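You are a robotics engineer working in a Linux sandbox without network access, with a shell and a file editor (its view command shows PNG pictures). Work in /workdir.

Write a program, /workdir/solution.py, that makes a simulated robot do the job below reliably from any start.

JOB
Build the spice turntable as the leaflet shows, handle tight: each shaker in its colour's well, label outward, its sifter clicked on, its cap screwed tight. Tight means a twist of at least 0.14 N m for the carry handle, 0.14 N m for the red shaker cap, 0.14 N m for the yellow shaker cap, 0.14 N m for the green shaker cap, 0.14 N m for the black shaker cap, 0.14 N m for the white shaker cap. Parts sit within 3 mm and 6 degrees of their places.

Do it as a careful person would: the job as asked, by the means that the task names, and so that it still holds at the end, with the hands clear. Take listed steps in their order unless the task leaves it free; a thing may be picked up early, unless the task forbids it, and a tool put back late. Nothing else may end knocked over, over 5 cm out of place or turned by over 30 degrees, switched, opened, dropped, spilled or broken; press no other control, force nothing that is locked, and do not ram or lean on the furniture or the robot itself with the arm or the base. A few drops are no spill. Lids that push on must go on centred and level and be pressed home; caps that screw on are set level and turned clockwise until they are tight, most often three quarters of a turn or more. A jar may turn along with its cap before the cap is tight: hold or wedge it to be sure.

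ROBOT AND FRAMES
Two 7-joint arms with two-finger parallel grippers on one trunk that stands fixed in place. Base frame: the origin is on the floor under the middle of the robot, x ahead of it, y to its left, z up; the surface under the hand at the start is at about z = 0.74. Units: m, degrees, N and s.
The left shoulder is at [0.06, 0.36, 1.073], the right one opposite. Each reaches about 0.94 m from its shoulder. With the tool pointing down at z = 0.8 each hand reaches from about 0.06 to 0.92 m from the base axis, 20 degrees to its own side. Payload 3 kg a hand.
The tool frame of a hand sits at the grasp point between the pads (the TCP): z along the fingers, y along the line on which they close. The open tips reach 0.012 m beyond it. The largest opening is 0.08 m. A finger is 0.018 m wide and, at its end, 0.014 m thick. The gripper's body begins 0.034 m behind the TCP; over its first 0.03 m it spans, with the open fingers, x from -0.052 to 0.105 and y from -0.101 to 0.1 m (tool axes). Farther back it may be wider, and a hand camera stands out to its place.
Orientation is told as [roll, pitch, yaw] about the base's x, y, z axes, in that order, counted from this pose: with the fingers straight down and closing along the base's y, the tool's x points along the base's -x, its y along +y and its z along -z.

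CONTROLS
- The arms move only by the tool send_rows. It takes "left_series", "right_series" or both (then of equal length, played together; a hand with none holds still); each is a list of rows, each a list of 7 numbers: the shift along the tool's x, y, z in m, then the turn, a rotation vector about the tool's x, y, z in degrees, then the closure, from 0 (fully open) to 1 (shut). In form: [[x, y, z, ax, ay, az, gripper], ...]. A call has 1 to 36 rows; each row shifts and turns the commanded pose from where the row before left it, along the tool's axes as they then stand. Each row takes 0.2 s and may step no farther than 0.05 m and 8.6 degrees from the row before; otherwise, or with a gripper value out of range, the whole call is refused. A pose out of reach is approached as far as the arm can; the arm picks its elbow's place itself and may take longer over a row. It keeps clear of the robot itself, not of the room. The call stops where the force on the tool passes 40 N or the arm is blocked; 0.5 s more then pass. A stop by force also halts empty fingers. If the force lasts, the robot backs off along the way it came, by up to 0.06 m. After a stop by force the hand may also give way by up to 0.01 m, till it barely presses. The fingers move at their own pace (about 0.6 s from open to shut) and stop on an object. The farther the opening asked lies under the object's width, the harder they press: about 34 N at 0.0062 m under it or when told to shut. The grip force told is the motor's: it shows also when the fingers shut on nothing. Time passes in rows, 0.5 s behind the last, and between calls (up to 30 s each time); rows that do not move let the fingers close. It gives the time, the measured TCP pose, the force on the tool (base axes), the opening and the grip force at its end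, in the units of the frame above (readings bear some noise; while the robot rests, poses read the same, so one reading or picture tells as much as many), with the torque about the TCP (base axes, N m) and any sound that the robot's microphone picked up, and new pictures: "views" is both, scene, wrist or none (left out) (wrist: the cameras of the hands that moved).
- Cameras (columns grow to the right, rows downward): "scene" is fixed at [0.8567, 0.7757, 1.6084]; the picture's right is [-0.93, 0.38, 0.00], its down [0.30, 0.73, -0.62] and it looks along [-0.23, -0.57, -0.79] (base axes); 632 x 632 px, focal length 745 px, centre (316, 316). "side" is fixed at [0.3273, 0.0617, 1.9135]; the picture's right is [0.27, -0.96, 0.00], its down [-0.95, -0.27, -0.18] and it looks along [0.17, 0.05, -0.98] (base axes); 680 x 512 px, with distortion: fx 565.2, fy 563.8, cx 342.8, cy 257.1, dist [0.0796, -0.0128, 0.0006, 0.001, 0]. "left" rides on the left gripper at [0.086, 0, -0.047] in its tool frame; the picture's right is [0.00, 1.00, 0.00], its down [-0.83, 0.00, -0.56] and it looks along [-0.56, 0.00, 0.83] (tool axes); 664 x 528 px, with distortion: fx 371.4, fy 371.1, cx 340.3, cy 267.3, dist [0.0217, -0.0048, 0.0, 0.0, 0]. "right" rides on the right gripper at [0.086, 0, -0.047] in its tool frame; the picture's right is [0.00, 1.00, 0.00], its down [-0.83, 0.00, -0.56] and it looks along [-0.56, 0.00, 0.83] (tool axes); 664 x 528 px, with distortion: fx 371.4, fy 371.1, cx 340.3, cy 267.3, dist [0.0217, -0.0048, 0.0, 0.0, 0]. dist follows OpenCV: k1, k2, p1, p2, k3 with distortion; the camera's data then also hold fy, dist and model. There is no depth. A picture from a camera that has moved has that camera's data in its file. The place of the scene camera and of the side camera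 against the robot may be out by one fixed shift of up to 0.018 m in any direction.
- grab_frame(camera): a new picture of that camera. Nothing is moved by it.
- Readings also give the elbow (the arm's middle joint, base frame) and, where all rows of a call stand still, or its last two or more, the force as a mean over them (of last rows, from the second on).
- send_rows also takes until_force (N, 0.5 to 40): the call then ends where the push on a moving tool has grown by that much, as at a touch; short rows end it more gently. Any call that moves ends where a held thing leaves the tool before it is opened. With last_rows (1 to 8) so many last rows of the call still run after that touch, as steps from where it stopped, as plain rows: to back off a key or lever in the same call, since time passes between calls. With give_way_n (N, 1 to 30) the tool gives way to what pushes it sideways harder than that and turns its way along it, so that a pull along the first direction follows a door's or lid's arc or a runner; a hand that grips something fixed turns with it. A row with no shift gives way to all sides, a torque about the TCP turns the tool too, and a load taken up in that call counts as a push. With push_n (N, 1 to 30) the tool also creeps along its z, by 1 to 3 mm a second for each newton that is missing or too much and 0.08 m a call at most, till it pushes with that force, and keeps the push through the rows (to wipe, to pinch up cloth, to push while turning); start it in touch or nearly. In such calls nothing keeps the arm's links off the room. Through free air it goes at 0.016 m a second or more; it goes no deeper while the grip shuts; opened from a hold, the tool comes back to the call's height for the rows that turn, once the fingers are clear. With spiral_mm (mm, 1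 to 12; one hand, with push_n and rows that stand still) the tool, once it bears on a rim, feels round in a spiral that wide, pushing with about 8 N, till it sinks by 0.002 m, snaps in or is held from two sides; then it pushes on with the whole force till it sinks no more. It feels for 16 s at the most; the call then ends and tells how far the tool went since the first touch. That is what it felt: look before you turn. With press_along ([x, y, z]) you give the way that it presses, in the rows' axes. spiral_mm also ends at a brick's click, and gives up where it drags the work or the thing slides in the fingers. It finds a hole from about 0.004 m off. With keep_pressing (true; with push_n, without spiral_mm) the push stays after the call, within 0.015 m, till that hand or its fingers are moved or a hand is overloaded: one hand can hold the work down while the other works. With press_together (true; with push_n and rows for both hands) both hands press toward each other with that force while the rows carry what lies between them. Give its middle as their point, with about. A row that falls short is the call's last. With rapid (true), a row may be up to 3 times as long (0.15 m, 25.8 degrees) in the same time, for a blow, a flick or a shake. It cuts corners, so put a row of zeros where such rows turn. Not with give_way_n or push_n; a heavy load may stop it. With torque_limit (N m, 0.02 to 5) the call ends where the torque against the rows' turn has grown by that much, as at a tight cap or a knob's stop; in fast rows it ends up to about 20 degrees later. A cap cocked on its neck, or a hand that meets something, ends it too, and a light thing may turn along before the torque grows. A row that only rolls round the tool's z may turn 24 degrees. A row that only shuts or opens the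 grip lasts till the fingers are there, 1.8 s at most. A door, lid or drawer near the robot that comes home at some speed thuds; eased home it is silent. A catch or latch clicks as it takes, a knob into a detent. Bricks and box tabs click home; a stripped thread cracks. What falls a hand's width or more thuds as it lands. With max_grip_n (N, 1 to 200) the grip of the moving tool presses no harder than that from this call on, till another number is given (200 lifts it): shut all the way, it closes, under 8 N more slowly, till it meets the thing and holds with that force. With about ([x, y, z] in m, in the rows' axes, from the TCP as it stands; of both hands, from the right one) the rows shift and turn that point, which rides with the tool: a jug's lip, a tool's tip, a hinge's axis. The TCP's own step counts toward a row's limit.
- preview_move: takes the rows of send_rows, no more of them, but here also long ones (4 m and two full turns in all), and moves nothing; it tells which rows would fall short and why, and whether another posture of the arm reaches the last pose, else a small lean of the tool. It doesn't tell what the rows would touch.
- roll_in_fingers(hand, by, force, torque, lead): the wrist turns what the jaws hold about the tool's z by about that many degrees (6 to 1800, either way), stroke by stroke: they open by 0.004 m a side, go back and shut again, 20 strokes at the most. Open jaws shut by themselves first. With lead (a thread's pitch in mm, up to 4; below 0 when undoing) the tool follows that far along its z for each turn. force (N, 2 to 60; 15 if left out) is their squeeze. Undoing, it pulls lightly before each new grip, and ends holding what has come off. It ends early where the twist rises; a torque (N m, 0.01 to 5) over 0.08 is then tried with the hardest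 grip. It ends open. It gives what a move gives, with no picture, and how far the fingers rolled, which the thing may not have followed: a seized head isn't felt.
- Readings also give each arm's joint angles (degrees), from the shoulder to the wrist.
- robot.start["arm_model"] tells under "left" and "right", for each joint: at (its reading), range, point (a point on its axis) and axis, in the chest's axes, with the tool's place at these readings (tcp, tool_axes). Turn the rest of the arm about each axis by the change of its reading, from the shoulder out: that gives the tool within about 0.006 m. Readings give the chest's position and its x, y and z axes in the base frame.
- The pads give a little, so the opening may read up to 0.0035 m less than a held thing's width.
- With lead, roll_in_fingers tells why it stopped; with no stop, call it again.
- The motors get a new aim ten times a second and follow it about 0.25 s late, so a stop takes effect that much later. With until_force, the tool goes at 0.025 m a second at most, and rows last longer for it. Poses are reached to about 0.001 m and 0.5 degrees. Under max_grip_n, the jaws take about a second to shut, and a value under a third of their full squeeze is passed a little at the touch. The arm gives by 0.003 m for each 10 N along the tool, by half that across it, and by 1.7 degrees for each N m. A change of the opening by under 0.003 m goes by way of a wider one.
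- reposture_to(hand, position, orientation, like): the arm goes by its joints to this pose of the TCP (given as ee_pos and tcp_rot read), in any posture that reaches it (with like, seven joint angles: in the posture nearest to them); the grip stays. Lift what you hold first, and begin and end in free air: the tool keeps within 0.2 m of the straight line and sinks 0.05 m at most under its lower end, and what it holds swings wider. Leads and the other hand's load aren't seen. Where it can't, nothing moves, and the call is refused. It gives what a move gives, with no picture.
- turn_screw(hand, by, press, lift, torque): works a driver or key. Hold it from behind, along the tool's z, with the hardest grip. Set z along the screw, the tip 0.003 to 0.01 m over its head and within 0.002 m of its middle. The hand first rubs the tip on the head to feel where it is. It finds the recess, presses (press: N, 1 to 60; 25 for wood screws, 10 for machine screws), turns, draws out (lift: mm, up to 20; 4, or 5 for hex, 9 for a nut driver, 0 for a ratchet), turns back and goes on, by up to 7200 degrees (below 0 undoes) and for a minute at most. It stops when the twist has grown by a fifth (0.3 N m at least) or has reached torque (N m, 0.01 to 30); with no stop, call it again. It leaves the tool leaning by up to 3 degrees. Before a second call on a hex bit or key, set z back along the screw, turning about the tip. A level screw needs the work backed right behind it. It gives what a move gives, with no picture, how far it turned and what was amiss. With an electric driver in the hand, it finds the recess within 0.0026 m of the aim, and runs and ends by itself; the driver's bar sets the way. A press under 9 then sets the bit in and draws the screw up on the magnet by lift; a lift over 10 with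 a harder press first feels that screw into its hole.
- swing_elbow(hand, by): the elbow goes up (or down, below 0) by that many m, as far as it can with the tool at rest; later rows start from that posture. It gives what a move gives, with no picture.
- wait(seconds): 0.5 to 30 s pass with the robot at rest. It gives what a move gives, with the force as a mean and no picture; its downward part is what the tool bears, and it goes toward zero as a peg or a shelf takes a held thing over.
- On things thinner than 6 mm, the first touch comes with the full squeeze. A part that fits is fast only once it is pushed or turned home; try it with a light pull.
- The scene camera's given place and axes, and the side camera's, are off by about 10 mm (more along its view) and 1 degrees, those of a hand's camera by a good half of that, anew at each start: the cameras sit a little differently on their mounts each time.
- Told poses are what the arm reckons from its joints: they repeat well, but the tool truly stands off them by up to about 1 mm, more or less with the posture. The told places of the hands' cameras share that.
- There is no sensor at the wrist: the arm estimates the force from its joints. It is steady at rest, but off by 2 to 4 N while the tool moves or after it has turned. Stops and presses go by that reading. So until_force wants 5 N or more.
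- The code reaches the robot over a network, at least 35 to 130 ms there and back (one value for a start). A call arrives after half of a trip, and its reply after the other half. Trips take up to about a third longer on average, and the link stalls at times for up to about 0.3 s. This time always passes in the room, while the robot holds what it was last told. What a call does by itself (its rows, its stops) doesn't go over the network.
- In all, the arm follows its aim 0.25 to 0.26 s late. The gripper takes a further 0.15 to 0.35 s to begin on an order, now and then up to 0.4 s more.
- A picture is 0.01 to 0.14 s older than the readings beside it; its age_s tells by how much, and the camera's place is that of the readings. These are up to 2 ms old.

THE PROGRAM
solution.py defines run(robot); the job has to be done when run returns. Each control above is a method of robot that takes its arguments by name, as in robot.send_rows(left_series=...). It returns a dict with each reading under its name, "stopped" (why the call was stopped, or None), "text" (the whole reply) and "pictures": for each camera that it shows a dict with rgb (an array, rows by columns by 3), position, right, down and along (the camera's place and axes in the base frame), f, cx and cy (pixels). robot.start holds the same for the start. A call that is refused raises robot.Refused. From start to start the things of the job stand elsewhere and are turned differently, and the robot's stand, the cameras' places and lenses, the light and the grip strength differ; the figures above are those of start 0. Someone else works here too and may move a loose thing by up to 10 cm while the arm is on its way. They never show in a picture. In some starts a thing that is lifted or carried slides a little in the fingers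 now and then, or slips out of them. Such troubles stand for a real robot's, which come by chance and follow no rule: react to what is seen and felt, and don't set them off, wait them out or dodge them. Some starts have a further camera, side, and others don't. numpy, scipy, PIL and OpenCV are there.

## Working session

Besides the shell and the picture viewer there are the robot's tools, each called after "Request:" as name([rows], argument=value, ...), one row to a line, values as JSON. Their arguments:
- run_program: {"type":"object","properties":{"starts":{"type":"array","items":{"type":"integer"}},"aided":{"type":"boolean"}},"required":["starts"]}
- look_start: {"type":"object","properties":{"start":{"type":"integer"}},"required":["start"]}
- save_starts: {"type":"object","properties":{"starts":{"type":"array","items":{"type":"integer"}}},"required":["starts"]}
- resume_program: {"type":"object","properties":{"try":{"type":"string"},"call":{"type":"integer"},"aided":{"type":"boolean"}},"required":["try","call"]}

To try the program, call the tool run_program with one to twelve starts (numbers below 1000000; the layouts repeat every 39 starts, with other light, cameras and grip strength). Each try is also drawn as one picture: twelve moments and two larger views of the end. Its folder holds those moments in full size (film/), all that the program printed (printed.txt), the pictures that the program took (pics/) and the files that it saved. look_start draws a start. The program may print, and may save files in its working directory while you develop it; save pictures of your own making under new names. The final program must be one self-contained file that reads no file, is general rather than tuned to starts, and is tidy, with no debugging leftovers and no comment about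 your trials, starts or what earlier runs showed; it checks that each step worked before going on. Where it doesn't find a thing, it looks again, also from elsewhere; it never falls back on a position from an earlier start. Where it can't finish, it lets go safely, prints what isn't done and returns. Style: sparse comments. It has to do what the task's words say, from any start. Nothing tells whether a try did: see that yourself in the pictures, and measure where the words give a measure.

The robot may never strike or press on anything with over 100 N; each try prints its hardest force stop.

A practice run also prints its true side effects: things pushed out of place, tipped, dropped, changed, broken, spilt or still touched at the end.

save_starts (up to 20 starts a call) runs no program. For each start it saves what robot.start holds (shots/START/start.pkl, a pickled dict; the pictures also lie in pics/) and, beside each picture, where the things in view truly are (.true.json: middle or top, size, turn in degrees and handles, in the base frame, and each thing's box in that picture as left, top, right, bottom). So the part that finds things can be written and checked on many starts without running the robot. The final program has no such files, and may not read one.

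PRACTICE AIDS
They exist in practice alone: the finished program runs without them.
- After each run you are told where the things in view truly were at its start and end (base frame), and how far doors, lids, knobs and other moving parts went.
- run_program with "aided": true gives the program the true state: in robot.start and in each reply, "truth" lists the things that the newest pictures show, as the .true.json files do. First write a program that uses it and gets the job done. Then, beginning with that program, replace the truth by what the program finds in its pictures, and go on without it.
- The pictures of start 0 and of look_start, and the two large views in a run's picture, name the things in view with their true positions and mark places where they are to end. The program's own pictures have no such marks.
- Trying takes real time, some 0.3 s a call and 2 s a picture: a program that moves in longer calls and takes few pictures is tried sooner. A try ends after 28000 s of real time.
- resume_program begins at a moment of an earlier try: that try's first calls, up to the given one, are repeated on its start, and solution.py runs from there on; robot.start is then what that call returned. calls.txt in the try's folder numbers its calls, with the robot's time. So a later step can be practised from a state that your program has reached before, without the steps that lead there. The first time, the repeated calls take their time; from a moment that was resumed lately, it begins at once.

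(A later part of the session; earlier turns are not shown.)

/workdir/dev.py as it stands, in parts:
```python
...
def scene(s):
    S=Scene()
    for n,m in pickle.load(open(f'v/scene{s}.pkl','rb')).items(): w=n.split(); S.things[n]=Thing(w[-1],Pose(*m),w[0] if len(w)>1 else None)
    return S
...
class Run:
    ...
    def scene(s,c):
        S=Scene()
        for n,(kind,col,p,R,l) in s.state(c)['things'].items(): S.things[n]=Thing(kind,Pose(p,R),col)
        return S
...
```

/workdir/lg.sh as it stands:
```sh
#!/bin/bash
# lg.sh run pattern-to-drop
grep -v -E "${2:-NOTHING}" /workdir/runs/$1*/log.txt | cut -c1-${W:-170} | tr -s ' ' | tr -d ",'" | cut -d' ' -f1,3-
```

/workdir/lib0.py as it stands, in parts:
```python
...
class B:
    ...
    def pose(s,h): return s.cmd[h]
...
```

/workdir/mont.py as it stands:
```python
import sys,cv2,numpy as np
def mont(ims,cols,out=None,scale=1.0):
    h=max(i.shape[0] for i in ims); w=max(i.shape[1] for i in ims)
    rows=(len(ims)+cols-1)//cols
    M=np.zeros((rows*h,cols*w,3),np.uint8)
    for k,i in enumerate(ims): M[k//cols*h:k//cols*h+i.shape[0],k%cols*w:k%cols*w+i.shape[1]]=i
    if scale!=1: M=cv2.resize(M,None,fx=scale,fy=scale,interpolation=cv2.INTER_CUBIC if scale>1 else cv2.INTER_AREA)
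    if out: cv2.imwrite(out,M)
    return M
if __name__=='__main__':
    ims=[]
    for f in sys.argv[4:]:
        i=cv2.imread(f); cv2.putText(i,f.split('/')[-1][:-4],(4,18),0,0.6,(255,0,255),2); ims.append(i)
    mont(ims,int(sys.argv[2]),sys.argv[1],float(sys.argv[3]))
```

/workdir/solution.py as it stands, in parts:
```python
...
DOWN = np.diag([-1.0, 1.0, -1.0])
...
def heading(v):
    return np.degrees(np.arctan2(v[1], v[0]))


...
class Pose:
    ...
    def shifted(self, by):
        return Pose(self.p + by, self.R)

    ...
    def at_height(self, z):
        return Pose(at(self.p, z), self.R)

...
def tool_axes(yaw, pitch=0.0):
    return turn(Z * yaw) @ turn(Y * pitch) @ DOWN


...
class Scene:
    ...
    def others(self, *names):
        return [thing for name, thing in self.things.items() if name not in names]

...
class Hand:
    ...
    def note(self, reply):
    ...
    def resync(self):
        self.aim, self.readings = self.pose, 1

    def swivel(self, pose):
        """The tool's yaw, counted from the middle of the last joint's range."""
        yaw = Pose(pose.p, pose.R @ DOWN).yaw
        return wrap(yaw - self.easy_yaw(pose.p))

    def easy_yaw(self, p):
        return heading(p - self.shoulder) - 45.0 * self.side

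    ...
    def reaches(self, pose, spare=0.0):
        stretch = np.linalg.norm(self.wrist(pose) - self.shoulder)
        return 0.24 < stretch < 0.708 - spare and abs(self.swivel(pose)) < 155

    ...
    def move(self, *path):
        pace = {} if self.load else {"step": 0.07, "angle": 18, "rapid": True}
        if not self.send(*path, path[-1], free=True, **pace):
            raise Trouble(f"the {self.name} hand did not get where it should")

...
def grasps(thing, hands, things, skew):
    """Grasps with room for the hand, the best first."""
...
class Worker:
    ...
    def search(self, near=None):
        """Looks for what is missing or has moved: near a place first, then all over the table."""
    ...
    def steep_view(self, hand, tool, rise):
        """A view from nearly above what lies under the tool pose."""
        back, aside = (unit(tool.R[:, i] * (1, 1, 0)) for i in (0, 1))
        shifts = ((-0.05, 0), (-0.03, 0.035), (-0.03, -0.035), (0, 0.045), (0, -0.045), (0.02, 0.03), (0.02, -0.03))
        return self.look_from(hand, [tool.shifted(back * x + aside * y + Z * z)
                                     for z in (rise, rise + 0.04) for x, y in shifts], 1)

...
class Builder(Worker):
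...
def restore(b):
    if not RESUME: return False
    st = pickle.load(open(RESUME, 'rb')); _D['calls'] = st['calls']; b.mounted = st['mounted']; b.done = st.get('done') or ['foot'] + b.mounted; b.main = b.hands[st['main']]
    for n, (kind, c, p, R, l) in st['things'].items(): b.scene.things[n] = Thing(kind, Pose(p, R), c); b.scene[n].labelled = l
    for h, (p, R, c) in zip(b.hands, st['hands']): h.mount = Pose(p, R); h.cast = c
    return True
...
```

```bash
cd /workdir && ./lg.sh 025_start2 "checkpoint|above|press|confirm|seen|  true" | cut -c1-170 | head -90; cat dev.py
```

```text
51 foot top 0.7703547321032832 [-0.3 -0.19 0.86 -0.36 -0.27 0.37 0.49 0.29 0.61 -0.33 -0.5 0.26 -0.51]
51 mount [-3.0 -2.2 8.9] [-0.39 -0.27 0.39] 24
51 mount [5.2 2.5 6.3] [-0.36 -0.54 0.27] 24
51 found board [0.641 0.169 0.746] tilt 0 match 0.61
51 found leaflet [0.897 0.17 0.865] tilt 54 match 0.69
51 found foot [0.659 0.157 0.783] tilt 0 match 0.70 err [0.9 -0.1 -1.5] tilt 0 dyaw -0
51 found deck [0.706 0.534 0.766] tilt 0 match 0.72 err [1.1 -0.1 0.1] tilt 0 dyaw 0
51 found ring [0.741 0.305 0.757] tilt 0 match 0.90 err [0.9 -0.3 0.9] tilt 0 dyaw 0
51 found yellow cap [ 0.717 -0.247 0.752] tilt 0 match 0.66 err [0.3 -0.9 2.0] tilt 0 dyaw -0
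51 found red cap [ 0.46 -0.104 0.751] tilt 0 match 0.84 err [0.6 -0.1 0.7] tilt 0 dyaw 0
51 found green cap [ 0.662 -0.173 0.763] tilt 0 match 0.70 err [0.3 -0.5 1.1] tilt 0 dyaw 0
51 found black cap [ 0.643 -0.094 0.763] tilt 0 match 0.71 err [0.6 -0.3 0.7] tilt 0 dyaw -0
51 found white cap [ 0.779 -0.22 0.759] tilt 21 match 0.70
51 found handle [0.45 0.259 0.796] tilt 0 match 0.79
51 found yellow sifter [0.349 0.151 0.744] tilt 0 match 0.74 err [0.8 0.5 0.2] tilt 0 dyaw 0
51 found red sifter [ 0.835 -0.132 0.745] tilt 0 match 0.80 err [0.6 -1.1 1.2] tilt 0 dyaw -0
51 found white sifter [ 0.581 -0.217 0.756] tilt 31 match 0.71
51 found green sifter [ 0.549 -0.095 0.757] tilt 0 match 0.76 err [0.6 -0.1 1.1] tilt 0 dyaw 0
51 found black sifter [0.614 0.01 0.757] tilt 0 match 0.79 err [0.6 -0.1 0.8] tilt 0 dyaw 0
51 found white shaker [ 0.501 -0.239 0.782] tilt 0 match 0.51 err [0.3 -0.6 1.1] tilt 0 dyaw -180
51 found yellow shaker [0.517 0.37 0.793] tilt 0 match 0.49 err [0.5 0.4 -0.0] tilt 0 dyaw 89
51 found black shaker [0.68 0.029 0.793] tilt 0 match 0.58 err [0.5 -0.2 0.5] tilt 0 dyaw -90
51 found red shaker [0.42 0.137 0.761] tilt 90 match 0.57 err [-0.1 -0.0 0.2] tilt 90 dyaw -2
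51 found green shaker [0.418 0.055 0.761] tilt 90 match 0.56 err [1.0 -0.2 -0.1] tilt 90 dyaw 0
51 label white shaker [ 0.01 -0. nan nan]
51 label yellow shaker [ nan 0.01 nan 0.36]
51 label black shaker [0. 0.31 0. nan]
51 label red shaker [ nan 0. 0.01 nan]
51 label green shaker [ nan 0.01 0.02 0.03]
51 pick black shaker right tool [0.68 0.029 0.808] swivel -4 lean [-0. -0. 0.] open 0.058
59 shut 0.0418 [0.1 -0.8 0.2] [ 0.6 -1.6 -0.2]
62 hold black shaker [-0.2 0.1 0.0] [-0.2 0.2 0.0] [ 0. -0.1 0.3] 0.37 0.33 true-exp ([-2.0 0.1 0.4] 0)
62 set down black shaker [ 0.351 -0.07 0.796] swivel 0 lean [-0. -0. 0.]
66 landed 0.5
73 pick ring left tool [0.741 0.305 0.766] swivel 4 lean [-0. 0. 0.] open 0.072
80 shut 0.0536 [0.4 0.5 0.3] [-0.5 -1.3 -0.7]
86 hold ring [0.0 0.6 0.0] [-0.0 0.0 0.3] [-0. -0. -0.] 0.85 0.84 true-exp ([-0.6 -0.2 0.6] 0)
86 base foot [-0.1 0.3 -0.1] 0.1 0.75 2
90 down 1.0 [0.4 0.4 1.1]
93 follow [0.6 -0.2 1.2] ring [0.659 0.157 0.775] tilt 0 match 0.92 err [0.1 0.1 0.5] tilt 0 dyaw -0
97 pick deck left tool [0.706 0.534 0.775] swivel 0 lean [-0. -0. 0.] open 0.038
104 shut 0.0279 [-1.1 -0.0 -0.4] [2.4 1.5 0.3]
108 hold deck [0.0 0.5 0.0] [-0.2 0.2 -0.1] [ 0. -0.1 -0.1] 0.89 0.89 true-exp ([-0.3 -0.3 0.3] 0)
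112 down 2.3 [0.6 -0.2 2.4]
115 follow [-0.1 0.2 1.3] deck [0.658 0.157 0.793] tilt 0 match 0.41 err [0.2 1.2 0.0] tilt 0 dyaw 74
119 base deck [0.5 -0.8 0.1] -2.1 0.53 2
121 pick green shaker right tool [0.405 0.05 0.763] swivel -73 lean [ 9. -23. 0.] open 0.058
128 shut 0.0418 [0.2 -0.1 0.8] [1.5 1.1 0.6]
131 hold green shaker [0.0 -0.3 0.1] [-0.0 -0.3 0.1] [0. 0.1 0.2] 0.49 0.52 true-exp ([-2.4 0.5 1.9] 90)
132 set down green shaker [0.43 0.01 0.795] swivel 45 lean [-46. -46. 0.]
136 landed 3.3
138 pick green shaker left tool [0.431 0.01 0.796] swivel -47 lean [0. 0. 0.] open 0.058
146 shut 0.0418 [0.4 0.4 0.0] [1.8 2.4 0.3]
152 hold green shaker [0.4 0.2 -0.4] [-0.3 -0.1 -0.6] [0. 0.2 0.1] 0.69 0.66 true-exp ([0.2 0.7 0.3] 0)
152 base deck [0.1 0.2 0.5] -0.8 0.76 2
156 down 0.0 [0.1 0.4 0.2]
159 follow [0.9 0.8 0.4] green shaker [0.611 0.195 0.827] tilt 0 match 0.61 err [0.9 0.3 -0.3] tilt 0 dyaw 0
159 pick black shaker left tool [ 0.351 -0.07 0.796] swivel 11 lean [0. 0. 0.] open 0.058
160 stop left [10.9 10.5 0.9] [ 0.3 0.4 -5.3] [-0.7 -1.3 1.6]
160 TROUBLE the left hand did not get where it should
160 pick black shaker left tool [ 0.351 -0.07 0.796] swivel 11 lean [0. 0. 0.] open 0.058
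161 stop left [10.6 9.1 -0.1] [ 0.1 0.1 -5. ] [1.8 0.7 1.1]
161 TROUBLE the left hand did not get where it should
161 pick black shaker left tool [ 0.351 -0.07 0.796] swivel 11 lean [0. 0. 0.] open 0.058
162 stop left [10.7 9.2 -0.1] [ 0.1 0.1 -5. ] [1.4 0.7 1.4]
162 TROUBLE the left hand did not get where it should
162 pick black shaker left tool [ 0.351 -0.07 0.796] swivel 11 lean [0. 0. 0.] open 0.058
163 stop left [10.4 8.8 -0.1] [ 0.1 0.1 -4.5] [1. 1.2 1.5]
163 TROUBLE the left hand did not get where it should
163 pick black shaker left tool [ 0.351 -0.07 0.796] swivel 11 lean [0. 0. 0.] open 0.058
164 stop left [10.4 8.8 -0.1] [ 0.1 0.1 -4.5] [0.7 0.8 1.6]
164 TROUBLE the left hand did not get where it should
164 pick black shaker left tool [ 0.351 -0.07 0.796] swivel 11 lean [0. 0. 0.] open 0.058
165 stop left [9.7 8.3 0.0] [ 0.1 0.1 -4. ] [0.9 1. 1.1]
165 TROUBLE the left hand did not get where it should
166 stop left [1.9 2.0 2.9] [ 0.1 -0.1 -0.2] [ 0.2 -0.7 -0.1]
167 END
import glob,pickle,time,sys,json,os
exec(''.join(open(f).read() for f in sorted(glob.glob('/workdir/src/[a-y]_*.py'))))
from mont import mont
np.set_printoptions(suppress=True,precision=4,linewidth=200)
class FH:
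    def __init__(s,n): s.name=n; s.mount=Pose(); s.width=.08; s.cast=np.zeros(3); s.load=None
CAM=Pose(LENS,np.array([[0,1,0],[-.827,0,-.562],[-.562,0,.827]]).T)
def mkview(p,h,width=None):
    A=Rotation.from_matrix(np.array([p['right'],p['down'],p['along']]).T).as_matrix()
    h.pose=Pose(p['position'],A)@CAM.inverse(); h.width=width or p.get('width',.08); return View(p,h)
NAMES={'turntable foot':'foot','bearing ring':'ring','turntable deck':'deck','chili shaker':'red shaker','mustard shaker':'yellow shaker','dill shaker':'green shaker','pepper shaker':'black shaker','garlic shaker':'white shaker','carry handle':'handle'}
def nm(n): return NAMES.get(n,n.replace('shaker cap','cap'))
STARTS=(0,2,3,5,8,11,12,18)
def load(s,recal=False):
    S,T=pickle.load(open(f'runs/013_start{s}/survey.pkl','rb')); H={n:FH(n) for n in('left','right')}
    V=[mkview(p,H[p['hand']]) for p in S if p['hand'] in H]; f=f'v/cal{s}.pkl'
    if recal or not os.path.exists(f):
        t=time.time(); n=calibrate(list(H.values()),V,Thing('foot',Pose(at(T['turntable foot']['centre'],.752)))); pickle.dump([(h.mount.p,h.mount.R) for h in H.values()],open(f,'wb'))
        print(s,n,round(time.time()-t,1),[(np.round(h.mount.p*1000,1),np.round(Rotation.from_matrix(h.mount.R).as_rotvec(degrees=True),2)) for h in H.values()])
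    for h,m in zip(H.values(),pickle.load(open(f,'rb'))): h.mount=Pose(*m)
    for h in H.values(): h.cast=paint(at(T['turntable foot']['centre'],.77)+toward(np.arange(0,360,10.))*.045,[v for v in V if v.hand is h])*(1,1,0)
    return V,{nm(n):t for n,t in T.items()},H
def crop(v,t,size=330,others=(),dots=True,zoom=1.3):
    P,A=t.shape.outline(t.pose.into(v.camera.p)); P=t.pose.out(P); sh=v.shows(P,others); u=v.proj(P) if 0 else v.project(P[sh] if sh.any() else P)
    c=(u.min(0)+u.max(0))/2; s=size/(np.ptp(u,axis=0).max()*zoom+1)
    im=cv2.warpAffine(v.rgb[...,::-1],np.array([[s,0,size/2-s*c[0]],[0,s,size/2-s*c[1]]]),(size,size),flags=cv2.INTER_CUBIC)
    if dots:
        for p in (u-c)*s+size/2: cv2.circle(im,(round(p[0]),round(p[1])),1,(255,255,0),-1)
    return im

DBG=[]
def scene(s):
    S=Scene()
    for n,m in pickle.load(open(f'v/scene{s}.pkl','rb')).items(): w=n.split(); S.things[n]=Thing(w[-1],Pose(*m),w[0] if len(w)>1 else None)
    return S
def log(*a): pass
def mm(v): return '[' + ' '.join('%.1f' % (x * 1000) for x in v) + ']'
class Run:
    def __init__(s,name):
        s.d=glob.glob(f'/workdir/runs/{name}')[0]; s.v={}
        with open(s.d+'/views.pkl','rb') as f:
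            try:
                while 1: r=pickle.load(f); s.v[r['call']]=r
            except EOFError: pass
        fs=sorted((f for f in glob.glob(s.d+'/pics/*.png') if f.endswith(('left.png','right.png'))),key=lambda f:int(os.path.basename(f).split('_')[0])); s.files=dict(zip(sorted(s.v),fs[-len(s.v):]))
        s.states=sorted(int(f.split('_')[-1][:-4]) for f in glob.glob(s.d+'/state_*')); s.H={n:FH(n) for n in('left','right')}
        if s.states:
            for h,(p,R,c) in zip(s.H.values(),s.state(s.states[0])['hands']): h.mount=Pose(p,R); h.cast=c
    def state(s,c): return pickle.load(open(s.d+'/state_%d.pkl'%max([k for k in s.states if k<=c] or s.states[:1]),'rb'))
    def scene(s,c):
        S=Scene()
        for n,(kind,col,p,R,l) in s.state(c)['things'].items(): S.things[n]=Thing(kind,Pose(p,R),col)
        return S
    def view(s,c,load=False):
        r=s.v[c]; h=s.H[r['hand']]; h.pose=Pose(*r['tool']); h.width=r['width']; p=dict(r['pic']); p['rgb']=cv2.imread(s.files[c])[...,::-1].copy()
        v=View(p,h); v.rec=r
        if r['load']: v.held=Thing(r['load'][0].split()[-1],v.tool@Pose(*r['load'][1:])); v.load=v.held if load else None
        return v
class FR: start={'chest position':[0,0,1.073],'text':''}
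for n in ('left','right'): FR.start.update({n+'_tcp_rot':[0,0,0],n+'_ee_pos':[.5,.3 if n=='left' else -.3,1],n+'_wrist_force':[0,0,0],n+'_torque':[0,0,0],n+'_gripper_width':.08})
HANDS=[Hand(FR,n) for n in ('left','right')]
```

```bash
cd /workdir && ./lg.sh 025_start8 "checkpoint|above|press|confirm|seen|  true|shut|hold|base" | cut -c1-150 | head -75; sed -n 158,163p runs/025_start2/calls.txt | cut -c1-600; ls runs/025_start2 | head -30
```

```text
51 foot top 0.7707566200287591 [-0.33 -0.48 0.42 0.5 -0.22 0.47 -0.86 -0.66 0.13 -0.24 0.17 -0.32 -0.54]
51 mount [-3.3 -5.4 4.8] [ 0.47 -0.22 0.48] 24
51 mount [-8.3 -6.8 2.1] [-0.2 0.15 -0.3 ] 24
51 found board [0.64 0.22 0.746] tilt 0 match 0.64
51 found leaflet [0.903 0.239 0.864] tilt 53 match 0.66
51 found foot [0.69 0.22 0.782] tilt 0 match 0.66 err [-0.1 -0.2 -1.8] tilt 0 dyaw 0
51 found deck [0.65 0.527 0.766] tilt 0 match 0.70 err [-0.4 0.0 -0.2] tilt 0 dyaw 0
51 found ring [0.74 0.355 0.757] tilt 0 match 0.88 err [-0.3 -0.3 0.6] tilt 0 dyaw -0
51 found white cap [ 0.769 -0.15 0.763] tilt 0 match 0.84
51 found yellow cap [ 0.607 -0.112 0.762] tilt 0 match 0.74 err [-0.1 -0.1 0.1] tilt 0 dyaw -0
51 found red cap [0.605 0.063 0.762] tilt 0 match 0.79 err [-0.2 -0.3 -0.1] tilt 0 dyaw -0
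51 found green cap [ 0.545 -0.068 0.762] tilt 0 match 0.75 err [-0.1 -0.1 0.0] tilt 0 dyaw -0
51 found black cap [ 0.478 -0.146 0.757] tilt 22 match 0.72 err [-0.7 -0.0 0.3] tilt 23 dyaw -0
51 found handle [0.433 0.278 0.755] tilt 88 match 0.58
51 found white sifter [ 0.688 -0.261 0.745] tilt 0 match 0.71
51 found yellow sifter [0.729 0.063 0.757] tilt 0 match 0.80 err [-0.1 -0.2 0.6] tilt 0 dyaw 0
51 found green sifter [ 0.858 -0.071 0.745] tilt 0 match 0.77 err [0.2 0.0 1.0] tilt 0 dyaw 0
51 found red sifter [0.429 0.122 0.744] tilt 0 match 0.78 err [-0.9 -0.3 0.0] tilt 0 dyaw 0
51 found black sifter [ 0.601 -0.029 0.757] tilt 0 match 0.68 err [0.0 -0.2 0.6] tilt 0 dyaw 0
51 found white shaker [ 0.566 -0.198 0.781] tilt 0 match 0.52 err [-0.0 -0.1 -0.0] tilt 0 dyaw 91
51 found yellow shaker [0.55 0.237 0.793] tilt 0 match 0.47 err [-0.4 -0.2 -0.2] tilt 0 dyaw 1
51 found red shaker [0.42 0.367 0.76 ] tilt 90 match 0.58 err [-1.0 0.2 -1.0] tilt 90 dyaw -90
51 found green shaker [0.505 0.044 0.793] tilt 0 match 0.51 err [-0.6 -0.1 -0.2] tilt 0 dyaw -90
51 found black shaker [0.602 0.355 0.793] tilt 0 match 0.49 err [-0.5 -0.1 0.1] tilt 0 dyaw 0
51 label white shaker [-0. -0. -0. nan]
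51 label yellow shaker [0.27 0.01 nan 0. ]
51 label red shaker [ nan 0.01 0. 0.22]
51 label green shaker [ 0. nan 0. 0.]
51 label black shaker [ nan 0.01 0.01 0. ]
55 pick ring left tool [0.74 0.355 0.766] swivel 1 lean [ 0. -0. 0.] open 0.072
72 down 1.3 [0.2 0.1 1.4]
75 follow [0.3 -0.1 1.3] ring [0.69 0.22 0.774] tilt 0 match 0.89 err [-0.7 -0.3 0.4] tilt 0 dyaw 0
79 pick deck left tool [0.65 0.527 0.775] swivel 8 lean [ 0. -0. 0.] open 0.038
94 down 1.6 [0.4 0.2 1.6]
97 follow [-0.1 -0.0 1.2] deck [0.69 0.22 0.793] tilt 0 match 0.37 err [-0.4 -0.5 -0.2] tilt 0 dyaw -74
101 pick green shaker left tool [0.505 0.044 0.808] swivel -43 lean [-0. -0. 0.] open 0.058
118 down 0.3 [0.4 -0.3 0.5]
121 follow [0.1 -0.3 -0.2] green shaker [0.64 0.255 0.826] tilt 0 match 0.55 err [-0.4 -0.5 -1.0] tilt 0 dyaw 0
121 pick black shaker left tool [0.602 0.355 0.808] swivel -15 lean [ 0. -0. 0.] open 0.058
131 set down black shaker [0.59 0.44 0.808] swivel 6 lean [-0. 0. 0.]
135 landed 0.2
137 pick black shaker left tool [0.59 0.44 0.808] swivel -84 lean [0. 0. 0.] open 0.058
154 down -0.2 [0.8 -0.6 0.2]
157 follow [-0.4 0.4 -0.2] black shaker [0.64 0.183 0.826] tilt 0 match 0.49 err [1.4 0.9 0.3] tilt 3 dyaw 1
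157 pick yellow shaker left tool [0.55 0.237 0.808] swivel 58 lean [-0. 0. 0.] open 0.058
174 down 0.0 [0.2 -0.1 0.1]
177 follow [0.2 -0.5 0.5] yellow shaker [0.707 0.279 0.827] tilt 0 match 0.61 err [-0.6 0.0 0.2] tilt 0 dyaw 0
177 pick white shaker left tool [ 0.566 -0.198 0.796] swivel 33 lean [-0. -0. 0.] open 0.058
194 down 0.0 [-0.2 0.2 0.2]
197 follow [-0.3 0.2 0.2] white shaker [0.711 0.162 0.827] tilt 0 match 0.58 err [-0.3 -0.5 -0.1] tilt 0 dyaw -0
198 stop left [3.1 -1.0 0.3] [ 0.1 0.3 -0.5] [ 1.1 -2.3 2.6]
199 pick red shaker right tool [0.4 0.368 0.761] swivel 68 lean [ -2. -45. 0.] open 0.058
200 stop right [138.4 31.2 -136.2] [-0.1 -1.4 6.6] [-3.8 -3.1 -1.4]
200 TROUBLE the right hand did not get where it should
201 preview right hand would fall short: row 1 2 3 4 (row 1: the arm would meet the other arm; short by 0.085 m and 2.0 degrees; another posture of th
203 preview left hand would fall short: row 5 6 7 8 9 (row 5: joint 4 7 at its end (1 is at the shoulder); short by 0.019 m and 15.0 degrees; another 
204 preview left hand would fall short: row 5 6 7 8 9 (row 5: joint 4 7 at its end (1 is at the shoulder); short by 0.023 m and 18.0 degrees; another 
205 pick red shaker right tool [0.4 0.368 0.765] swivel 68 lean [ -2. -45. 0.] open 0.058
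206 stop right [134.2 37.0 -133.9] [-0.3 -1.6 7.7] [-2.6 -2.6 -1.6]
206 TROUBLE the right hand did not get where it should
207 pick red shaker right tool [0.4 0.368 0.761] swivel 68 lean [ -2. -45. 0.] open 0.058
208 stop right [134.7 37.1 -133.7] [-0.2 -1.6 7.9] [-3.2 -3. -0.7]
208 TROUBLE the right hand did not get where it should
209 preview right hand would fall short: row 1 (row 1: the arm would meet the other arm; short by 0.059 m and 2.0 degrees; another posture of the arm 
211 preview left hand would fall short: row 5 6 7 8 9 (row 5: joint 4 7 at its end (1 is at the shoulder); short by 0.019 m and 15.0 degrees; another 
212 preview left hand would fall short: row 5 6 7 8 9 (row 5: joint 4 7 at its end (1 is at the shoulder); short by 0.023 m and 18.0 degrees; another 
213 pick red shaker right tool [0.4 0.368 0.765] swivel 68 lean [ -2. -45. 0.] open 0.058
214 stop right [137.2 30.3 -137.0] [-0.4 -1.4 6.2] [-3.7 -3.3 -1.3]
214 TROUBLE the right hand did not get where it should
215 preview right hand would fall short: row 1 2 3 4 (row 1: the arm would meet the other arm; short by 0.085 m and 2.0 degrees; another posture of th
217 preview left hand would fall short: row 5 6 7 8 9 (row 5: joint 4 7 at its end (1 is at the shoulder); short by 0.019 m and 15.0 degrees; another 
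218 preview left hand would fall short: row 5 6 7 8 9 (row 5: joint 4 7 at its end (1 is at the shoulder); short by 0.023 m and 18.0 degrees; another 
219 pick red shaker right tool [0.4 0.368 0.765] swivel 68 lean [ -2. -45. 0.] open 0.058
220 stop right [135.7 34.0 -133.2] [-0.4 -1.8 7.2] [-3.5 -3.4 -1.3]
220 TROUBLE the right hand did not get where it should
158 231.9 s send_rows
159 232.0 s grab_frame
160 234.9 s send_rows
161 235.8 s send_rows
162 236.7 s send_rows
163 237.5 s send_rows
calls.txt
film
film.png
log.txt
pics
printed.txt
solution.py
state_119.pkl
state_159.pkl
state_51.pkl
state_93.pkl
views.pkl
```

```bash
cd /workdir && ./lg.sh 025_start14 "checkpoint|above|press|confirm|seen|  true|shut|hold|base" | cut -c1-150 | head -42
```

```text
51 foot top 0.7718542859963404 [-0.15 -0.14 -1.02 -0.55 0.38 -0.15 0.69 0.25 0.07 -0.06 -0.23 -0.01 1.08]
51 mount [-1.6 -2.7 -9.0] [-0.65 0.38 -0.16] 24
51 mount [7.5 1.7 2.7] [-0.13 -0.3 -0.07] 24
51 found board [0.74 0.121 0.746] tilt 0 match 0.54
51 found leaflet [0.995 0.12 0.865] tilt 54 match 0.71
51 found foot [0.79 0.12 0.782] tilt 0 match 0.62 err [0.0 -0.3 -1.6] tilt 0 dyaw 0
51 found deck [0.816 0.484 0.766] tilt 0 match 0.61 err [-0.8 -0.1 0.3] tilt 0 dyaw 1
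51 found ring [0.853 0.251 0.757] tilt 0 match 0.83 err [-0.4 0.1 0.7] tilt 0 dyaw 0
51 found white cap [ 0.726 -0.304 0.75 ] tilt 0 match 0.78
51 found yellow cap [ 0.608 -0.152 0.762] tilt 0 match 0.70 err [0.2 0.4 0.1] tilt 0 dyaw 0
51 found red cap [ 0.701 -0.148 0.762] tilt 0 match 0.75 err [0.4 0.4 0.1] tilt 0 dyaw 0
51 found green cap [0.632 0.104 0.762] tilt 0 match 0.79 err [-0.4 -0.2 0.2] tilt 0 dyaw 0
51 found black cap [ 0.884 -0.145 0.762] tilt 0 match 0.71 err [0.3 0.3 -0.1] tilt 0 dyaw 0
51 found handle [0.715 0.229 0.808] tilt 0 match 0.74
51 found white sifter [0.497 0.168 0.745] tilt 0 match 0.77
51 found yellow sifter [ 0.747 -0.063 0.756] tilt 0 match 0.81 err [0.2 -0.2 0.3] tilt 0 dyaw 0
51 found red sifter [ 0.792 -0.333 0.744] tilt 0 match 0.81 err [0.3 0.5 0.4] tilt 0 dyaw -0
51 found green sifter [ 0.902 -0.325 0.744] tilt 0 match 0.80 err [0.6 0.4 0.1] tilt 0 dyaw 0
51 found black sifter [ 0.593 -0.224 0.756] tilt 0 match 0.67 err [0.4 0.6 0.4] tilt 0 dyaw 0
51 found red shaker [ 0.562 -0.038 0.781] tilt 0 match 0.49 err [-0.8 -1.1 -0.1] tilt 0 dyaw 178
51 found black shaker [0.627 0.213 0.794] tilt 0 match 0.46 err [-0.6 -0.6 0.5] tilt 0 dyaw 180
51 found yellow shaker [0.519 0.038 0.762] tilt 90 match 0.46 err [-0.5 -0.0 0.6] tilt 90 dyaw -180
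51 found green shaker [ 0.639 -0.049 0.794] tilt 0 match 0.45 err [0.4 0.2 0.5] tilt 0 dyaw 178
51 found white shaker [ 0.775 -0.14 0.793] tilt 0 match 0.42 err [0.6 -0.2 0.1] tilt 0 dyaw -88
51 label red shaker [ 0. -0. nan 0.02]
51 label black shaker [-0. 0. 0.17 -0. ]
51 label yellow shaker [ nan nan 0.18 0. ]
51 label green shaker [0. nan 0.11 nan]
51 label white shaker [-0. 0.11 -0. nan]
55 pick ring left tool [0.852 0.251 0.766] swivel 23 lean [-2. -4. 0.] open 0.072
72 down 1.7 [0.1 -0.6 1.7]
75 follow [-0.5 0.2 1.2] ring [0.789 0.119 0.774] tilt 0 match 0.89 err [-0.6 -0.5 0.4] tilt 0 dyaw 0
79 pick deck left tool [0.816 0.484 0.775] swivel 1 lean [-0. 0. 0.] open 0.038
94 down 1.6 [0.3 -0.6 1.6]
97 follow [0.5 -0.7 0.3] deck [0.791 0.119 0.792] tilt 0 match 0.16 err [-0.5 -1.0 -1.1] tilt 0 dyaw 44
105 review [deck]
143 review [deck]
181 review [deck]
181 TROUBLE the deck was not where it should be
193 review [foot deck]
231 review [foot deck]
269 review [foot deck]
```

```bash
cd /workdir && cat mk.py ed.py && python3 mk.py && cat >> solution.py <<'EOF'


def run(robot):
    import re
    b = Builder(robot)
    L, R = b.hands
    for h in b.hands: h.move(h.rest)
    print(robot.start['arm_model']['left'])
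    def why(h, *path):
        rows = h.rows(path, 0.2, 40.0)[0]
        t = robot.preview_move(**{h.name + '_series': rows})['text']
        if 'every row is in reach' in t: return '.'
        m = re.search(r'\(row \d+: ([^;]*);', t); r = m.group(1) if m else t
        if r not in reasons: reasons[r] = chr(97 + len(reasons)); print(reasons[r], t[:400])
        return reasons[r]
    reasons = {}
    for z in (0.77, 0.95):
        print('z', z)
        for x in (0.28, 0.33, 0.38, 0.45):
            line = ''
            for y in (0.55, 0.36, 0.2, 0.05, -0.05, -0.12, -0.2, -0.3):
                p = np.array([x, y, z])
                for sw in (-120, -45, 10, 60, 120):
                    t = Pose(p, tool_axes(L.easy_yaw(p) + sw))
                    c = why(L, Pose((0.5, 0.3, 1.0), tool_axes(-45)), t.at_height(1.0), t)
                    line += c.upper() if not L.reaches(t) and c != '.' else c
                line += ' '
            print(x, line)
EOF
```

```text
import glob,sys
a=sys.argv[1:]
s=''.join(open(f).read() for f in sorted(glob.glob('/workdir/src/[a-y]_*.py')))
if a==['final']: s=''.join(l for l in s.splitlines(True) if not l.rstrip().endswith('#D')).replace('#F ','')
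else: s+=open('/workdir/src/z_debug.py').read()+'RESUME = %r\n'%('/workdir/runs/%s/state_%s.pkl'%tuple(a) if a else None)
open('/workdir/solution.py','w').write(s); compile(s,'s','exec'); print(len(s.splitlines()),'lines')
def sub(f,*pairs):
    import glob
    f=glob.glob(f'/workdir/src/{f}*')[0]; s=open(f).read()
    for a,b in zip(pairs[::2],pairs[1::2]):
        if isinstance(a,tuple):
            i=s.index(a[0]); j=s.index(a[1],i+1) if a[1] else len(s); s=s[:i]+b+s[j:]
        else:
            assert s.count(a)==1,(s.count(a),a); s=s.replace(a,b)
    open(f,'w').write(s)
1620 lines
```

Request:
run_program(starts=[2], aided=true)

```text
start 2: the program ran to its end; ended at 49 s after 322 calls; force stops 0; side effects: none; picture: runs/026_start2/film.png
truly, at the start (base frame, m): turntable foot middle [0.658, 0.157, 0.784], turned -179.0 degrees; bearing ring middle [0.74, 0.305, 0.756], turned -90.0 degrees; turntable deck middle [0.705, 0.534, 0.766], turned 30.0 degrees; chili shaker middle [0.42, 0.137, 0.761], turned -52.0 degrees; mustard shaker middle [0.517, 0.37, 0.793], turned 25.0 degrees; dill shaker middle [0.417, 0.055, 0.761], turned -69.0 degrees; pepper shaker middle [0.679, 0.029, 0.793], turned -107.0 degrees; garlic shaker middle [0.501, -0.238, 0.781], turned -79.0 degrees; red sifter middle [0.834, -0.131, 0.744], turned 128.0 degrees; red shaker cap middle [0.459, -0.104, 0.75], turned 45.0 degrees; yellow sifter middle [0.348, 0.15, 0.744], turned 65.0 degrees; yellow shaker cap middle [0.717, -0.246, 0.75], turned 178.0 degrees; green sifter middle [0.548, -0.095, 0.756], turned 34.0 degrees; green shaker cap middle [0.662, -0.172, 0.762], turned 10.0 degrees; black sifter middle [0.613, 0.01, 0.756], turned -24.0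 degrees; black shaker cap middle [0.642, -0.094, 0.762], turned 163.0 degrees
truly, at the end (base frame, m): turntable foot middle [0.658, 0.157, 0.784], turned -179.0 degrees; bearing ring middle [0.74, 0.305, 0.756], turned -90.0 degrees; turntable deck middle [0.705, 0.534, 0.766], turned 30.0 degrees; chili shaker middle [0.42, 0.137, 0.761], turned -52.0 degrees; mustard shaker middle [0.517, 0.37, 0.793], turned 25.0 degrees; dill shaker middle [0.417, 0.055, 0.761], turned -69.0 degrees; pepper shaker middle [0.679, 0.029, 0.793], turned -107.0 degrees; garlic shaker middle [0.501, -0.238, 0.781], turned -79.0 degrees; red sifter middle [0.834, -0.131, 0.744], turned 128.0 degrees; red shaker cap middle [0.459, -0.104, 0.75], turned 45.0 degrees; yellow sifter middle [0.348, 0.15, 0.744], turned 65.0 degrees; yellow shaker cap middle [0.717, -0.246, 0.75], turned 178.0 degrees; green sifter middle [0.548, -0.095, 0.756], turned 34.0 degrees; green shaker cap middle [0.662, -0.172, 0.762], turned 10.0 degrees; black sifter middle [0.613, 0.01, 0.756], turned -24.0 degrees; black shaker cap middle [0.642, -0.094, 0.762], turned 163.0 degrees
{'at': [3.7, -2.04, 2.7, 121.41, 0.12, 60.59, 6.38], 'range': [[-164.0, 164.0], [-99.0, 99.0], [-164.0, 164.0], [6.0, 174.0], [-164.0, 164.0], [-33.0, 179.0], [-209.0, 119.0]], 'point': [[0.06, 0.36, 0.0], [0.06, 0.36, 0.0], [0.0488, 0.3607, 0.3158], [0.1307, 0.3515, 0.3187], [0.5035, 0.3099, 0.2023], [0.5035, 0.3099, 0.2023], [0.591, 0.3002, 0.0954]], 'axis': [[0.0, 0.0, -1.0], [0.0646, 0.9979, 0.0], [0.0355, -0.0023, -0.9994], [0.1115, 0.9938, 0.0017], [-0.8661, 0.0963, 0.4904], [0.1105, 0.9939, -0.0001], [-0.0007, 0.0002, 1.0]], 'slides': [False, False, False, False, False, False, False], 'tcp': [0.5911, 0.3002, -0.0046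], 'tool_axes': [[-1.0, -0.0007, -0.0007], [-0.0007, 1.0, -0.0002], [0.0007, -0.0002, -1.0]]}
z 0.77
a left hand would fall short: row 6 (row 6: joint 1, 7 at its end (1 is at the shoulder); short by 0.018 m and 0.0 degrees; another posture of the arm reaches the last pose)
b left hand would fall short: row 6, 7 (row 6: joint 2, 4 at its end (1 is at the shoulder); short by 0.097 m and 0.0 degrees; another posture of the arm reaches the last pose)
c left hand would fall short: row 8 (row 8: joint 3, 7 at its end (1 is at the shoulder); short by 0.012 m and 0.0 degrees; another posture of the arm reaches the last pose)
0.28 A.... BBBBB C.... ..... ..... ..... ..... ..... 
d left hand would fall short: row 7 (row 7: joint 7 at its end (1 is at the shoulder); short by 0.024 m and 0.0 degrees; another posture of the arm reaches the last pose)
0.33 ..... D.... ..... ..... ..... ..... ..... ..... 
0.38 ..... ..... ..... ..... ..... ..... ..... ..... 
0.45 ..... ..... ..... ..... ..... ..... ..... ..... 
z 0.95
0.28 ..... BBBBB ..... ..... ..... ..... ..... ..... 
0.33 ..... ..... ..... ..... ..... ..... ..... ..... 
0.38 ..... ..... ..... ..... ..... ..... ..... ..... 
0.45 ..... ..... ..... ..... ..... ..... ..... .....
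```

```bash
cd /workdir && python3 mk.py 025_start2 159 && cat >> solution.py <<'EOF'


def run(robot):
    b = Builder(robot); restore(b)
    L, R = b.hands
    print(robot.start['left_joint angles'], robot.start['left_elbow'], robot.start['right_joint angles'], robot.start['right_elbow'], R.pose.p, L.pose.p)
    t = b.scene['black shaker']
    for g in islice(grasps(t, [L], b.scene.others(t.name), 0), 4):
        tool = g.tool
        v = tool.shifted(-0.05 * tool.R[:, 0] + Z * 0.105)
        print(L.swivel(tool), v.p, robot.preview_move(left_series=L.rows([v.at_height(0.95), v], 0.2, 40)[0])['text'])
    g = next(grasps(t, [L], b.scene.others(t.name), 0))
    try: b.steep_view(L, g.tool, 0.105)
    except Trouble as e: print(e)
    r = robot.wait(seconds=0.5); print(r['text'])
EOF
```

```text
1620 lines
```

Request:
resume_program(try="025_start2", call=159)

```text
start 2: the program ran to its end; ended at 237 s after 6 calls; force stops 0; side effects: none; picture: runs/027_start2/film.png
truly, at the start (base frame, m): turntable foot middle [0.658, 0.157, 0.784], turned -179.0 degrees; bearing ring middle [0.74, 0.305, 0.756], turned -90.0 degrees; turntable deck middle [0.705, 0.534, 0.766], turned 30.0 degrees; chili shaker middle [0.42, 0.137, 0.761], turned -52.0 degrees; mustard shaker middle [0.517, 0.37, 0.793], turned 25.0 degrees; dill shaker middle [0.417, 0.055, 0.761], turned -69.0 degrees; pepper shaker middle [0.679, 0.029, 0.793], turned -107.0 degrees; garlic shaker middle [0.501, -0.238, 0.781], turned -79.0 degrees; red sifter middle [0.834, -0.131, 0.744], turned 128.0 degrees; red shaker cap middle [0.459, -0.104, 0.75], turned 45.0 degrees; yellow sifter middle [0.348, 0.15, 0.744], turned 65.0 degrees; yellow shaker cap middle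 [0.717, -0.246, 0.75], turned 178.0 degrees; green sifter middle [0.548, -0.095, 0.756], turned 34.0 degrees; green shaker cap middle [0.662, -0.172, 0.762], turned 10.0 degrees; black sifter middle [0.613, 0.01, 0.756], turned -24.0 degrees; black shaker cap middle [0.642, -0.094, 0.762], turned 163.0 degrees
truly, at the end (base frame, m): turntable foot middle [0.658, 0.157, 0.784], turned -179.0 degrees; bearing ring middle [0.659, 0.157, 0.774], turned -89.0 degrees; turntable deck middle [0.658, 0.157, 0.793], turned 16.0 degrees; chili shaker middle [0.42, 0.137, 0.761], turned -52.0 degrees; mustard shaker middle [0.517, 0.37, 0.793], turned 25.0 degrees; dill shaker middle [0.61, 0.195, 0.827], turned -128.0 degrees; pepper shaker middle [0.351, -0.068, 0.781], turned -90.0 degrees; garlic shaker middle [0.501, -0.238, 0.781], turned -79.0 degrees; red sifter middle [0.834, -0.131, 0.744], turned 128.0 degrees; red shaker cap middle [0.459, -0.104, 0.75], turned 45.0 degrees; yellow sifter middle [0.348, 0.15, 0.744], turned 65.0 degrees; yellow shaker cap middle [0.717, -0.246, 0.75], turned 178.0 degrees; green sifter middle [0.548, -0.095, 0.756], turned 34.0 degrees; green shaker cap middle [0.662, -0.172, 0.762], turned 10.0 degrees; black sifter middle [0.613, 0.01, 0.756], turned -24.0 degrees; black shaker cap middle [0.642, -0.094, 0.762], turned 163.0 degrees
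[144.4, -31.8, -125.9, 120.0, -36.2, 46.3, 93.2] [0.2681, 0.426, 1.3161] [0.1, -37.4, -31.7, 151.8, -20.9, 63.1, 3.7] [-0.0761, -0.4041, 1.367] [ 0.3618 -0.5604  1.0531] [0.6096 0.1939 0.891 ]
10.946302834453917 [ 0.35069166 -0.12034603  0.901     ] left hand would fall short: row 4, 5 (row 4: joint 1 at its end (1 is at the shoulder); short by 0.007 m and 2.0 degrees; another posture of the arm reaches the last pose)
-79.05369716554611 [ 0.30069166 -0.07034603  0.901     ] every row is in reach
100.94630283445389 [ 0.40069166 -0.07034603  0.901     ] every row is in reach
10.946302834453917 [ 0.35069166 -0.12034603  0.9025    ] left hand would fall short: row 4, 5 (row 4: joint 1 at its end (1 is at the shoulder); short by 0.007 m and 2.0 degrees; another posture of the arm reaches the last pose)
the left hand did not get where it should
time_s: 236.9
left_ee_pos: [0.3592, -0.1098, 0.9017]
left_tcp_rot: [-0.1, 0.1, -85.6]
left_wrist_force: [1.7, 0.8, 0.7]
left_mean force: [1.9, 0.83, 0.88]
left_torque: [0.03, 0.69, 0.06]
left_gripper_width: 0.0539
left_gripper_force: 0.0
left_joint angles: [163.7, -79.0, -90.3, 119.1, -80.4, 84.5, 16.7]
left_elbow: [0.3809, 0.368, 1.1331]
right_ee_pos: [0.3618, -0.5603, 1.0531]
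right_tcp_rot: [0.1, 0.2, -19.8]
right_wrist_force: [-4.6, 0.8, 4.2]
right_mean force: [-4.68, 0.66, 4.19]
right_torque: [0.22, -0.29, -0.01]
right_gripper_width: 0.0539
right_gripper_force: 0.1
right_joint angles: [0.1, -37.4, -31.7, 151.8, -20.9, 63.1, 3.7]
right_elbow: [-0.0761, -0.4041, 1.367]
chest position: [-0.0001, -0.0001, 1.0729]
chest axes: [[1.0, 0.0, 0.0], [0.0, 1.0, 0.0], [0.0, 0.0, 1.0]]
```

```bash
cd /workdir && python3 mk.py 025_start2 159 && cat >> solution.py <<'EOF'


def run(robot):
    b = Builder(robot); restore(b)
    L, R = b.hands
    def show(tag, r=None):
        r = r or robot.wait(seconds=0.5); L.note(r)
        print(tag, r['time_s'], np.round(r['left_joint angles']), np.round(r['left_elbow'], 2), L.pose.p.round(3), round(L.swivel(L.pose)))
    L.move(L.aim.at_height(1.0)); show('up')
    def rep(pose):
        rot = Rotation.from_matrix(pose.R @ DOWN).as_euler('xyz', degrees=True)
        try:
            r = robot.reposture_to(hand='left', position=[float(v) for v in pose.p], orientation=[float(v) for v in rot], like=[float(-heading(pose.p - L.shoulder)), 0, 0, 120, 0, 60, -45.0]); show('rep', r); L.resync()
        except robot.Refused as e: print('refused', e)
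    rep(L.pose)
    def go(x, y, z, sw):
        p = np.array([x, y, z]); L.move(Pose(p, tool_axes(L.easy_yaw(p) + sw))); show('go')
    for i in range(2):
        go(0.6, 0.2, 1.0, -130); go(0.4, 0.1, 1.0, -130); go(0.4, 0.1, 1.0, 130); go(0.6, 0.2, 1.0, 130)
    show('swing', robot.swing_elbow(hand='left', by=0.2))
    go(0.4, 0.3, 1.0, 0); go(0.7, 0.0, 1.0, 0);  go(0.4, 0.3, 1.0, 0); go(0.7, 0.0, 1.0, 0)
    rep(L.pose)
    for i in range(2): go(0.65, 0.15, 1.0, 135); go(0.65, 0.15, 1.0, -135)
    p = np.array([0.45, 0.0, 1.0]); rep(Pose(p, tool_axes(L.easy_yaw(p) + 40)))
EOF
```

```text
1620 lines
```

Request:
resume_program(try="025_start2", call=159)

```text
start 2: the program ran to its end; ended at 314 s after 38 calls; force stops 0; side effects: none; picture: runs/028_start2/film.png
truly, at the start (base frame, m): turntable foot middle [0.658, 0.157, 0.784], turned -179.0 degrees; bearing ring middle [0.74, 0.305, 0.756], turned -90.0 degrees; turntable deck middle [0.705, 0.534, 0.766], turned 30.0 degrees; chili shaker middle [0.42, 0.137, 0.761], turned -52.0 degrees; mustard shaker middle [0.517, 0.37, 0.793], turned 25.0 degrees; dill shaker middle [0.417, 0.055, 0.761], turned -69.0 degrees; pepper shaker middle [0.679, 0.029, 0.793], turned -107.0 degrees; garlic shaker middle [0.501, -0.238, 0.781], turned -79.0 degrees; red sifter middle [0.834, -0.131, 0.744], turned 128.0 degrees; red shaker cap middle [0.459, -0.104, 0.75], turned 45.0 degrees; yellow sifter middle [0.348, 0.15, 0.744], turned 65.0 degrees; yellow shaker cap middle [0.717, -0.246, 0.75], turned 178.0 degrees; green sifter middle [0.548, -0.095, 0.756], turned 34.0 degrees; green shaker cap middle [0.662, -0.172, 0.762], turned 10.0 degrees; black sifter middle [0.613,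 0.01, 0.756], turned -24.0 degrees; black shaker cap middle [0.642, -0.094, 0.762], turned 163.0 degrees
truly, at the end (base frame, m): turntable foot middle [0.658, 0.157, 0.784], turned -179.0 degrees; turntable deck middle [0.658, 0.157, 0.793], turned 16.0 degrees; chili shaker middle [0.42, 0.137, 0.761], turned -52.0 degrees; mustard shaker middle [0.517, 0.37, 0.793], turned 25.0 degrees; dill shaker middle [0.61, 0.195, 0.827], turned -128.0 degrees; pepper shaker middle [0.351, -0.068, 0.781], turned -90.0 degrees; garlic shaker middle [0.501, -0.238, 0.781], turned -79.0 degrees; red sifter middle [0.834, -0.131, 0.744], turned 128.0 degrees; red shaker cap middle [0.459, -0.104, 0.75], turned 45.0 degrees; yellow sifter middle [0.348, 0.15, 0.744], turned 65.0 degrees; yellow shaker cap middle [0.717, -0.246, 0.75], turned 178.0 degrees; green sifter middle [0.548, -0.095, 0.756], turned 34.0 degrees; green shaker cap middle [0.662, -0.172, 0.762], turned 10.0 degrees; black sifter middle [0.613, 0.01, 0.756], turned -24.0 degrees; black shaker cap middle [0.642, -0.094, 0.762], turned 163.0 degrees; white sifter middle [0.581, -0.216, 0.753], turned 50.0 degrees
up 234.4 [ 135.  -21. -114.  117.  -23.   56.   85.] [0.21 0.41 1.36] [0.61  0.194 1.   ] 114
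rep 236.8 [ 78.  20. -65. 117.  22.  56.  54.] [0.16 0.24 1.36] [0.61  0.193 0.999] 114
go 241.7 [  47.    8.  -31.  121.    5.   52. -179.] [0.17 0.31 1.38] [0.6   0.201 1.   ] -130
go 244.5 [  61.  -16.  -23.  146.   -8.   49. -169.] [0.08 0.39 1.4 ] [0.4 0.1 1. ] -130
go 249.5 [ 27. -15.  10. 147.   4.  48.  82.] [0.05 0.35 1.4 ] [0.4 0.1 1. ] 130
go 252.4 [ 15.   7.   1. 121.   0.  52.  85.] [0.18 0.33 1.38] [0.599 0.2   1.   ] 130
go 257.4 [   0.    7.   16.  121.   -3.   52. -173.] [0.18 0.34 1.38] [0.6   0.2   0.999] -130
go 260.2 [  15.  -16.   22.  146.    8.   49. -181.] [0.04 0.33 1.4 ] [0.4 0.1 1. ] -130
go 265.1 [-27. -32.  63. 145.  34.  57.  59.] [-0.03  0.23  1.36] [0.4 0.1 1. ] 130
go 268.2 [-95. -21. 108. 120.  25.  56.  68.] [0.15 0.23 1.36] [0.6 0.2 1. ] 130
swing 269.6 [-118.  -10.  133.  120.   10.   53.   78.] [0.17 0.29 1.37] [0.6 0.2 1. ] 130
go 273.2 [-123.   44.  132.  158.  -36.   60.  -17.] [0.01 0.54 1.34] [0.4 0.3 1. ] 0
go 277.4 [-120.  -47.  133.   72.   34.   74.  -61.] [0.25 0.16 1.25] [0.7 0.  1. ] 0
go 281.0 [-35. -43.  46. 159.  35.  59. -72.] [-0.05  0.21  1.34] [0.4   0.3   0.999] 0
go 285.6 [-119.  -49.  130.   72.   37.   75.  -62.] [0.25 0.15 1.24] [ 0.7 -0.   1. ] 0
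rep 290.8 [ 29.  38.   1.  73.  -0.  69. -45.] [0.29 0.23 1.27] [ 0.7 -0.   1. ] 0
go 294.6 [ 40.  18. -22. 106.   8.  57.  85.] [0.21 0.27 1.35] [0.65  0.15  1.001] 135
go 299.6 [  12.   17.    8.  106.   -3.   56. -178.] [0.23 0.31 1.35] [0.65  0.15  1.001] -135
go 304.6 [ 40.  18. -22. 106.   8.  57.  85.] [0.21 0.27 1.35] [0.65  0.15  1.001] 135
go 309.5 [  13.   17.    8.  106.   -3.   56. -178.] [0.22 0.31 1.35] [0.65  0.15  1.001] -135
rep 314.4 [ 45.   2.  -2. 127.   0.  51.  -6.] [0.13 0.3  1.39] [0.45 0.   1.  ] 40
```

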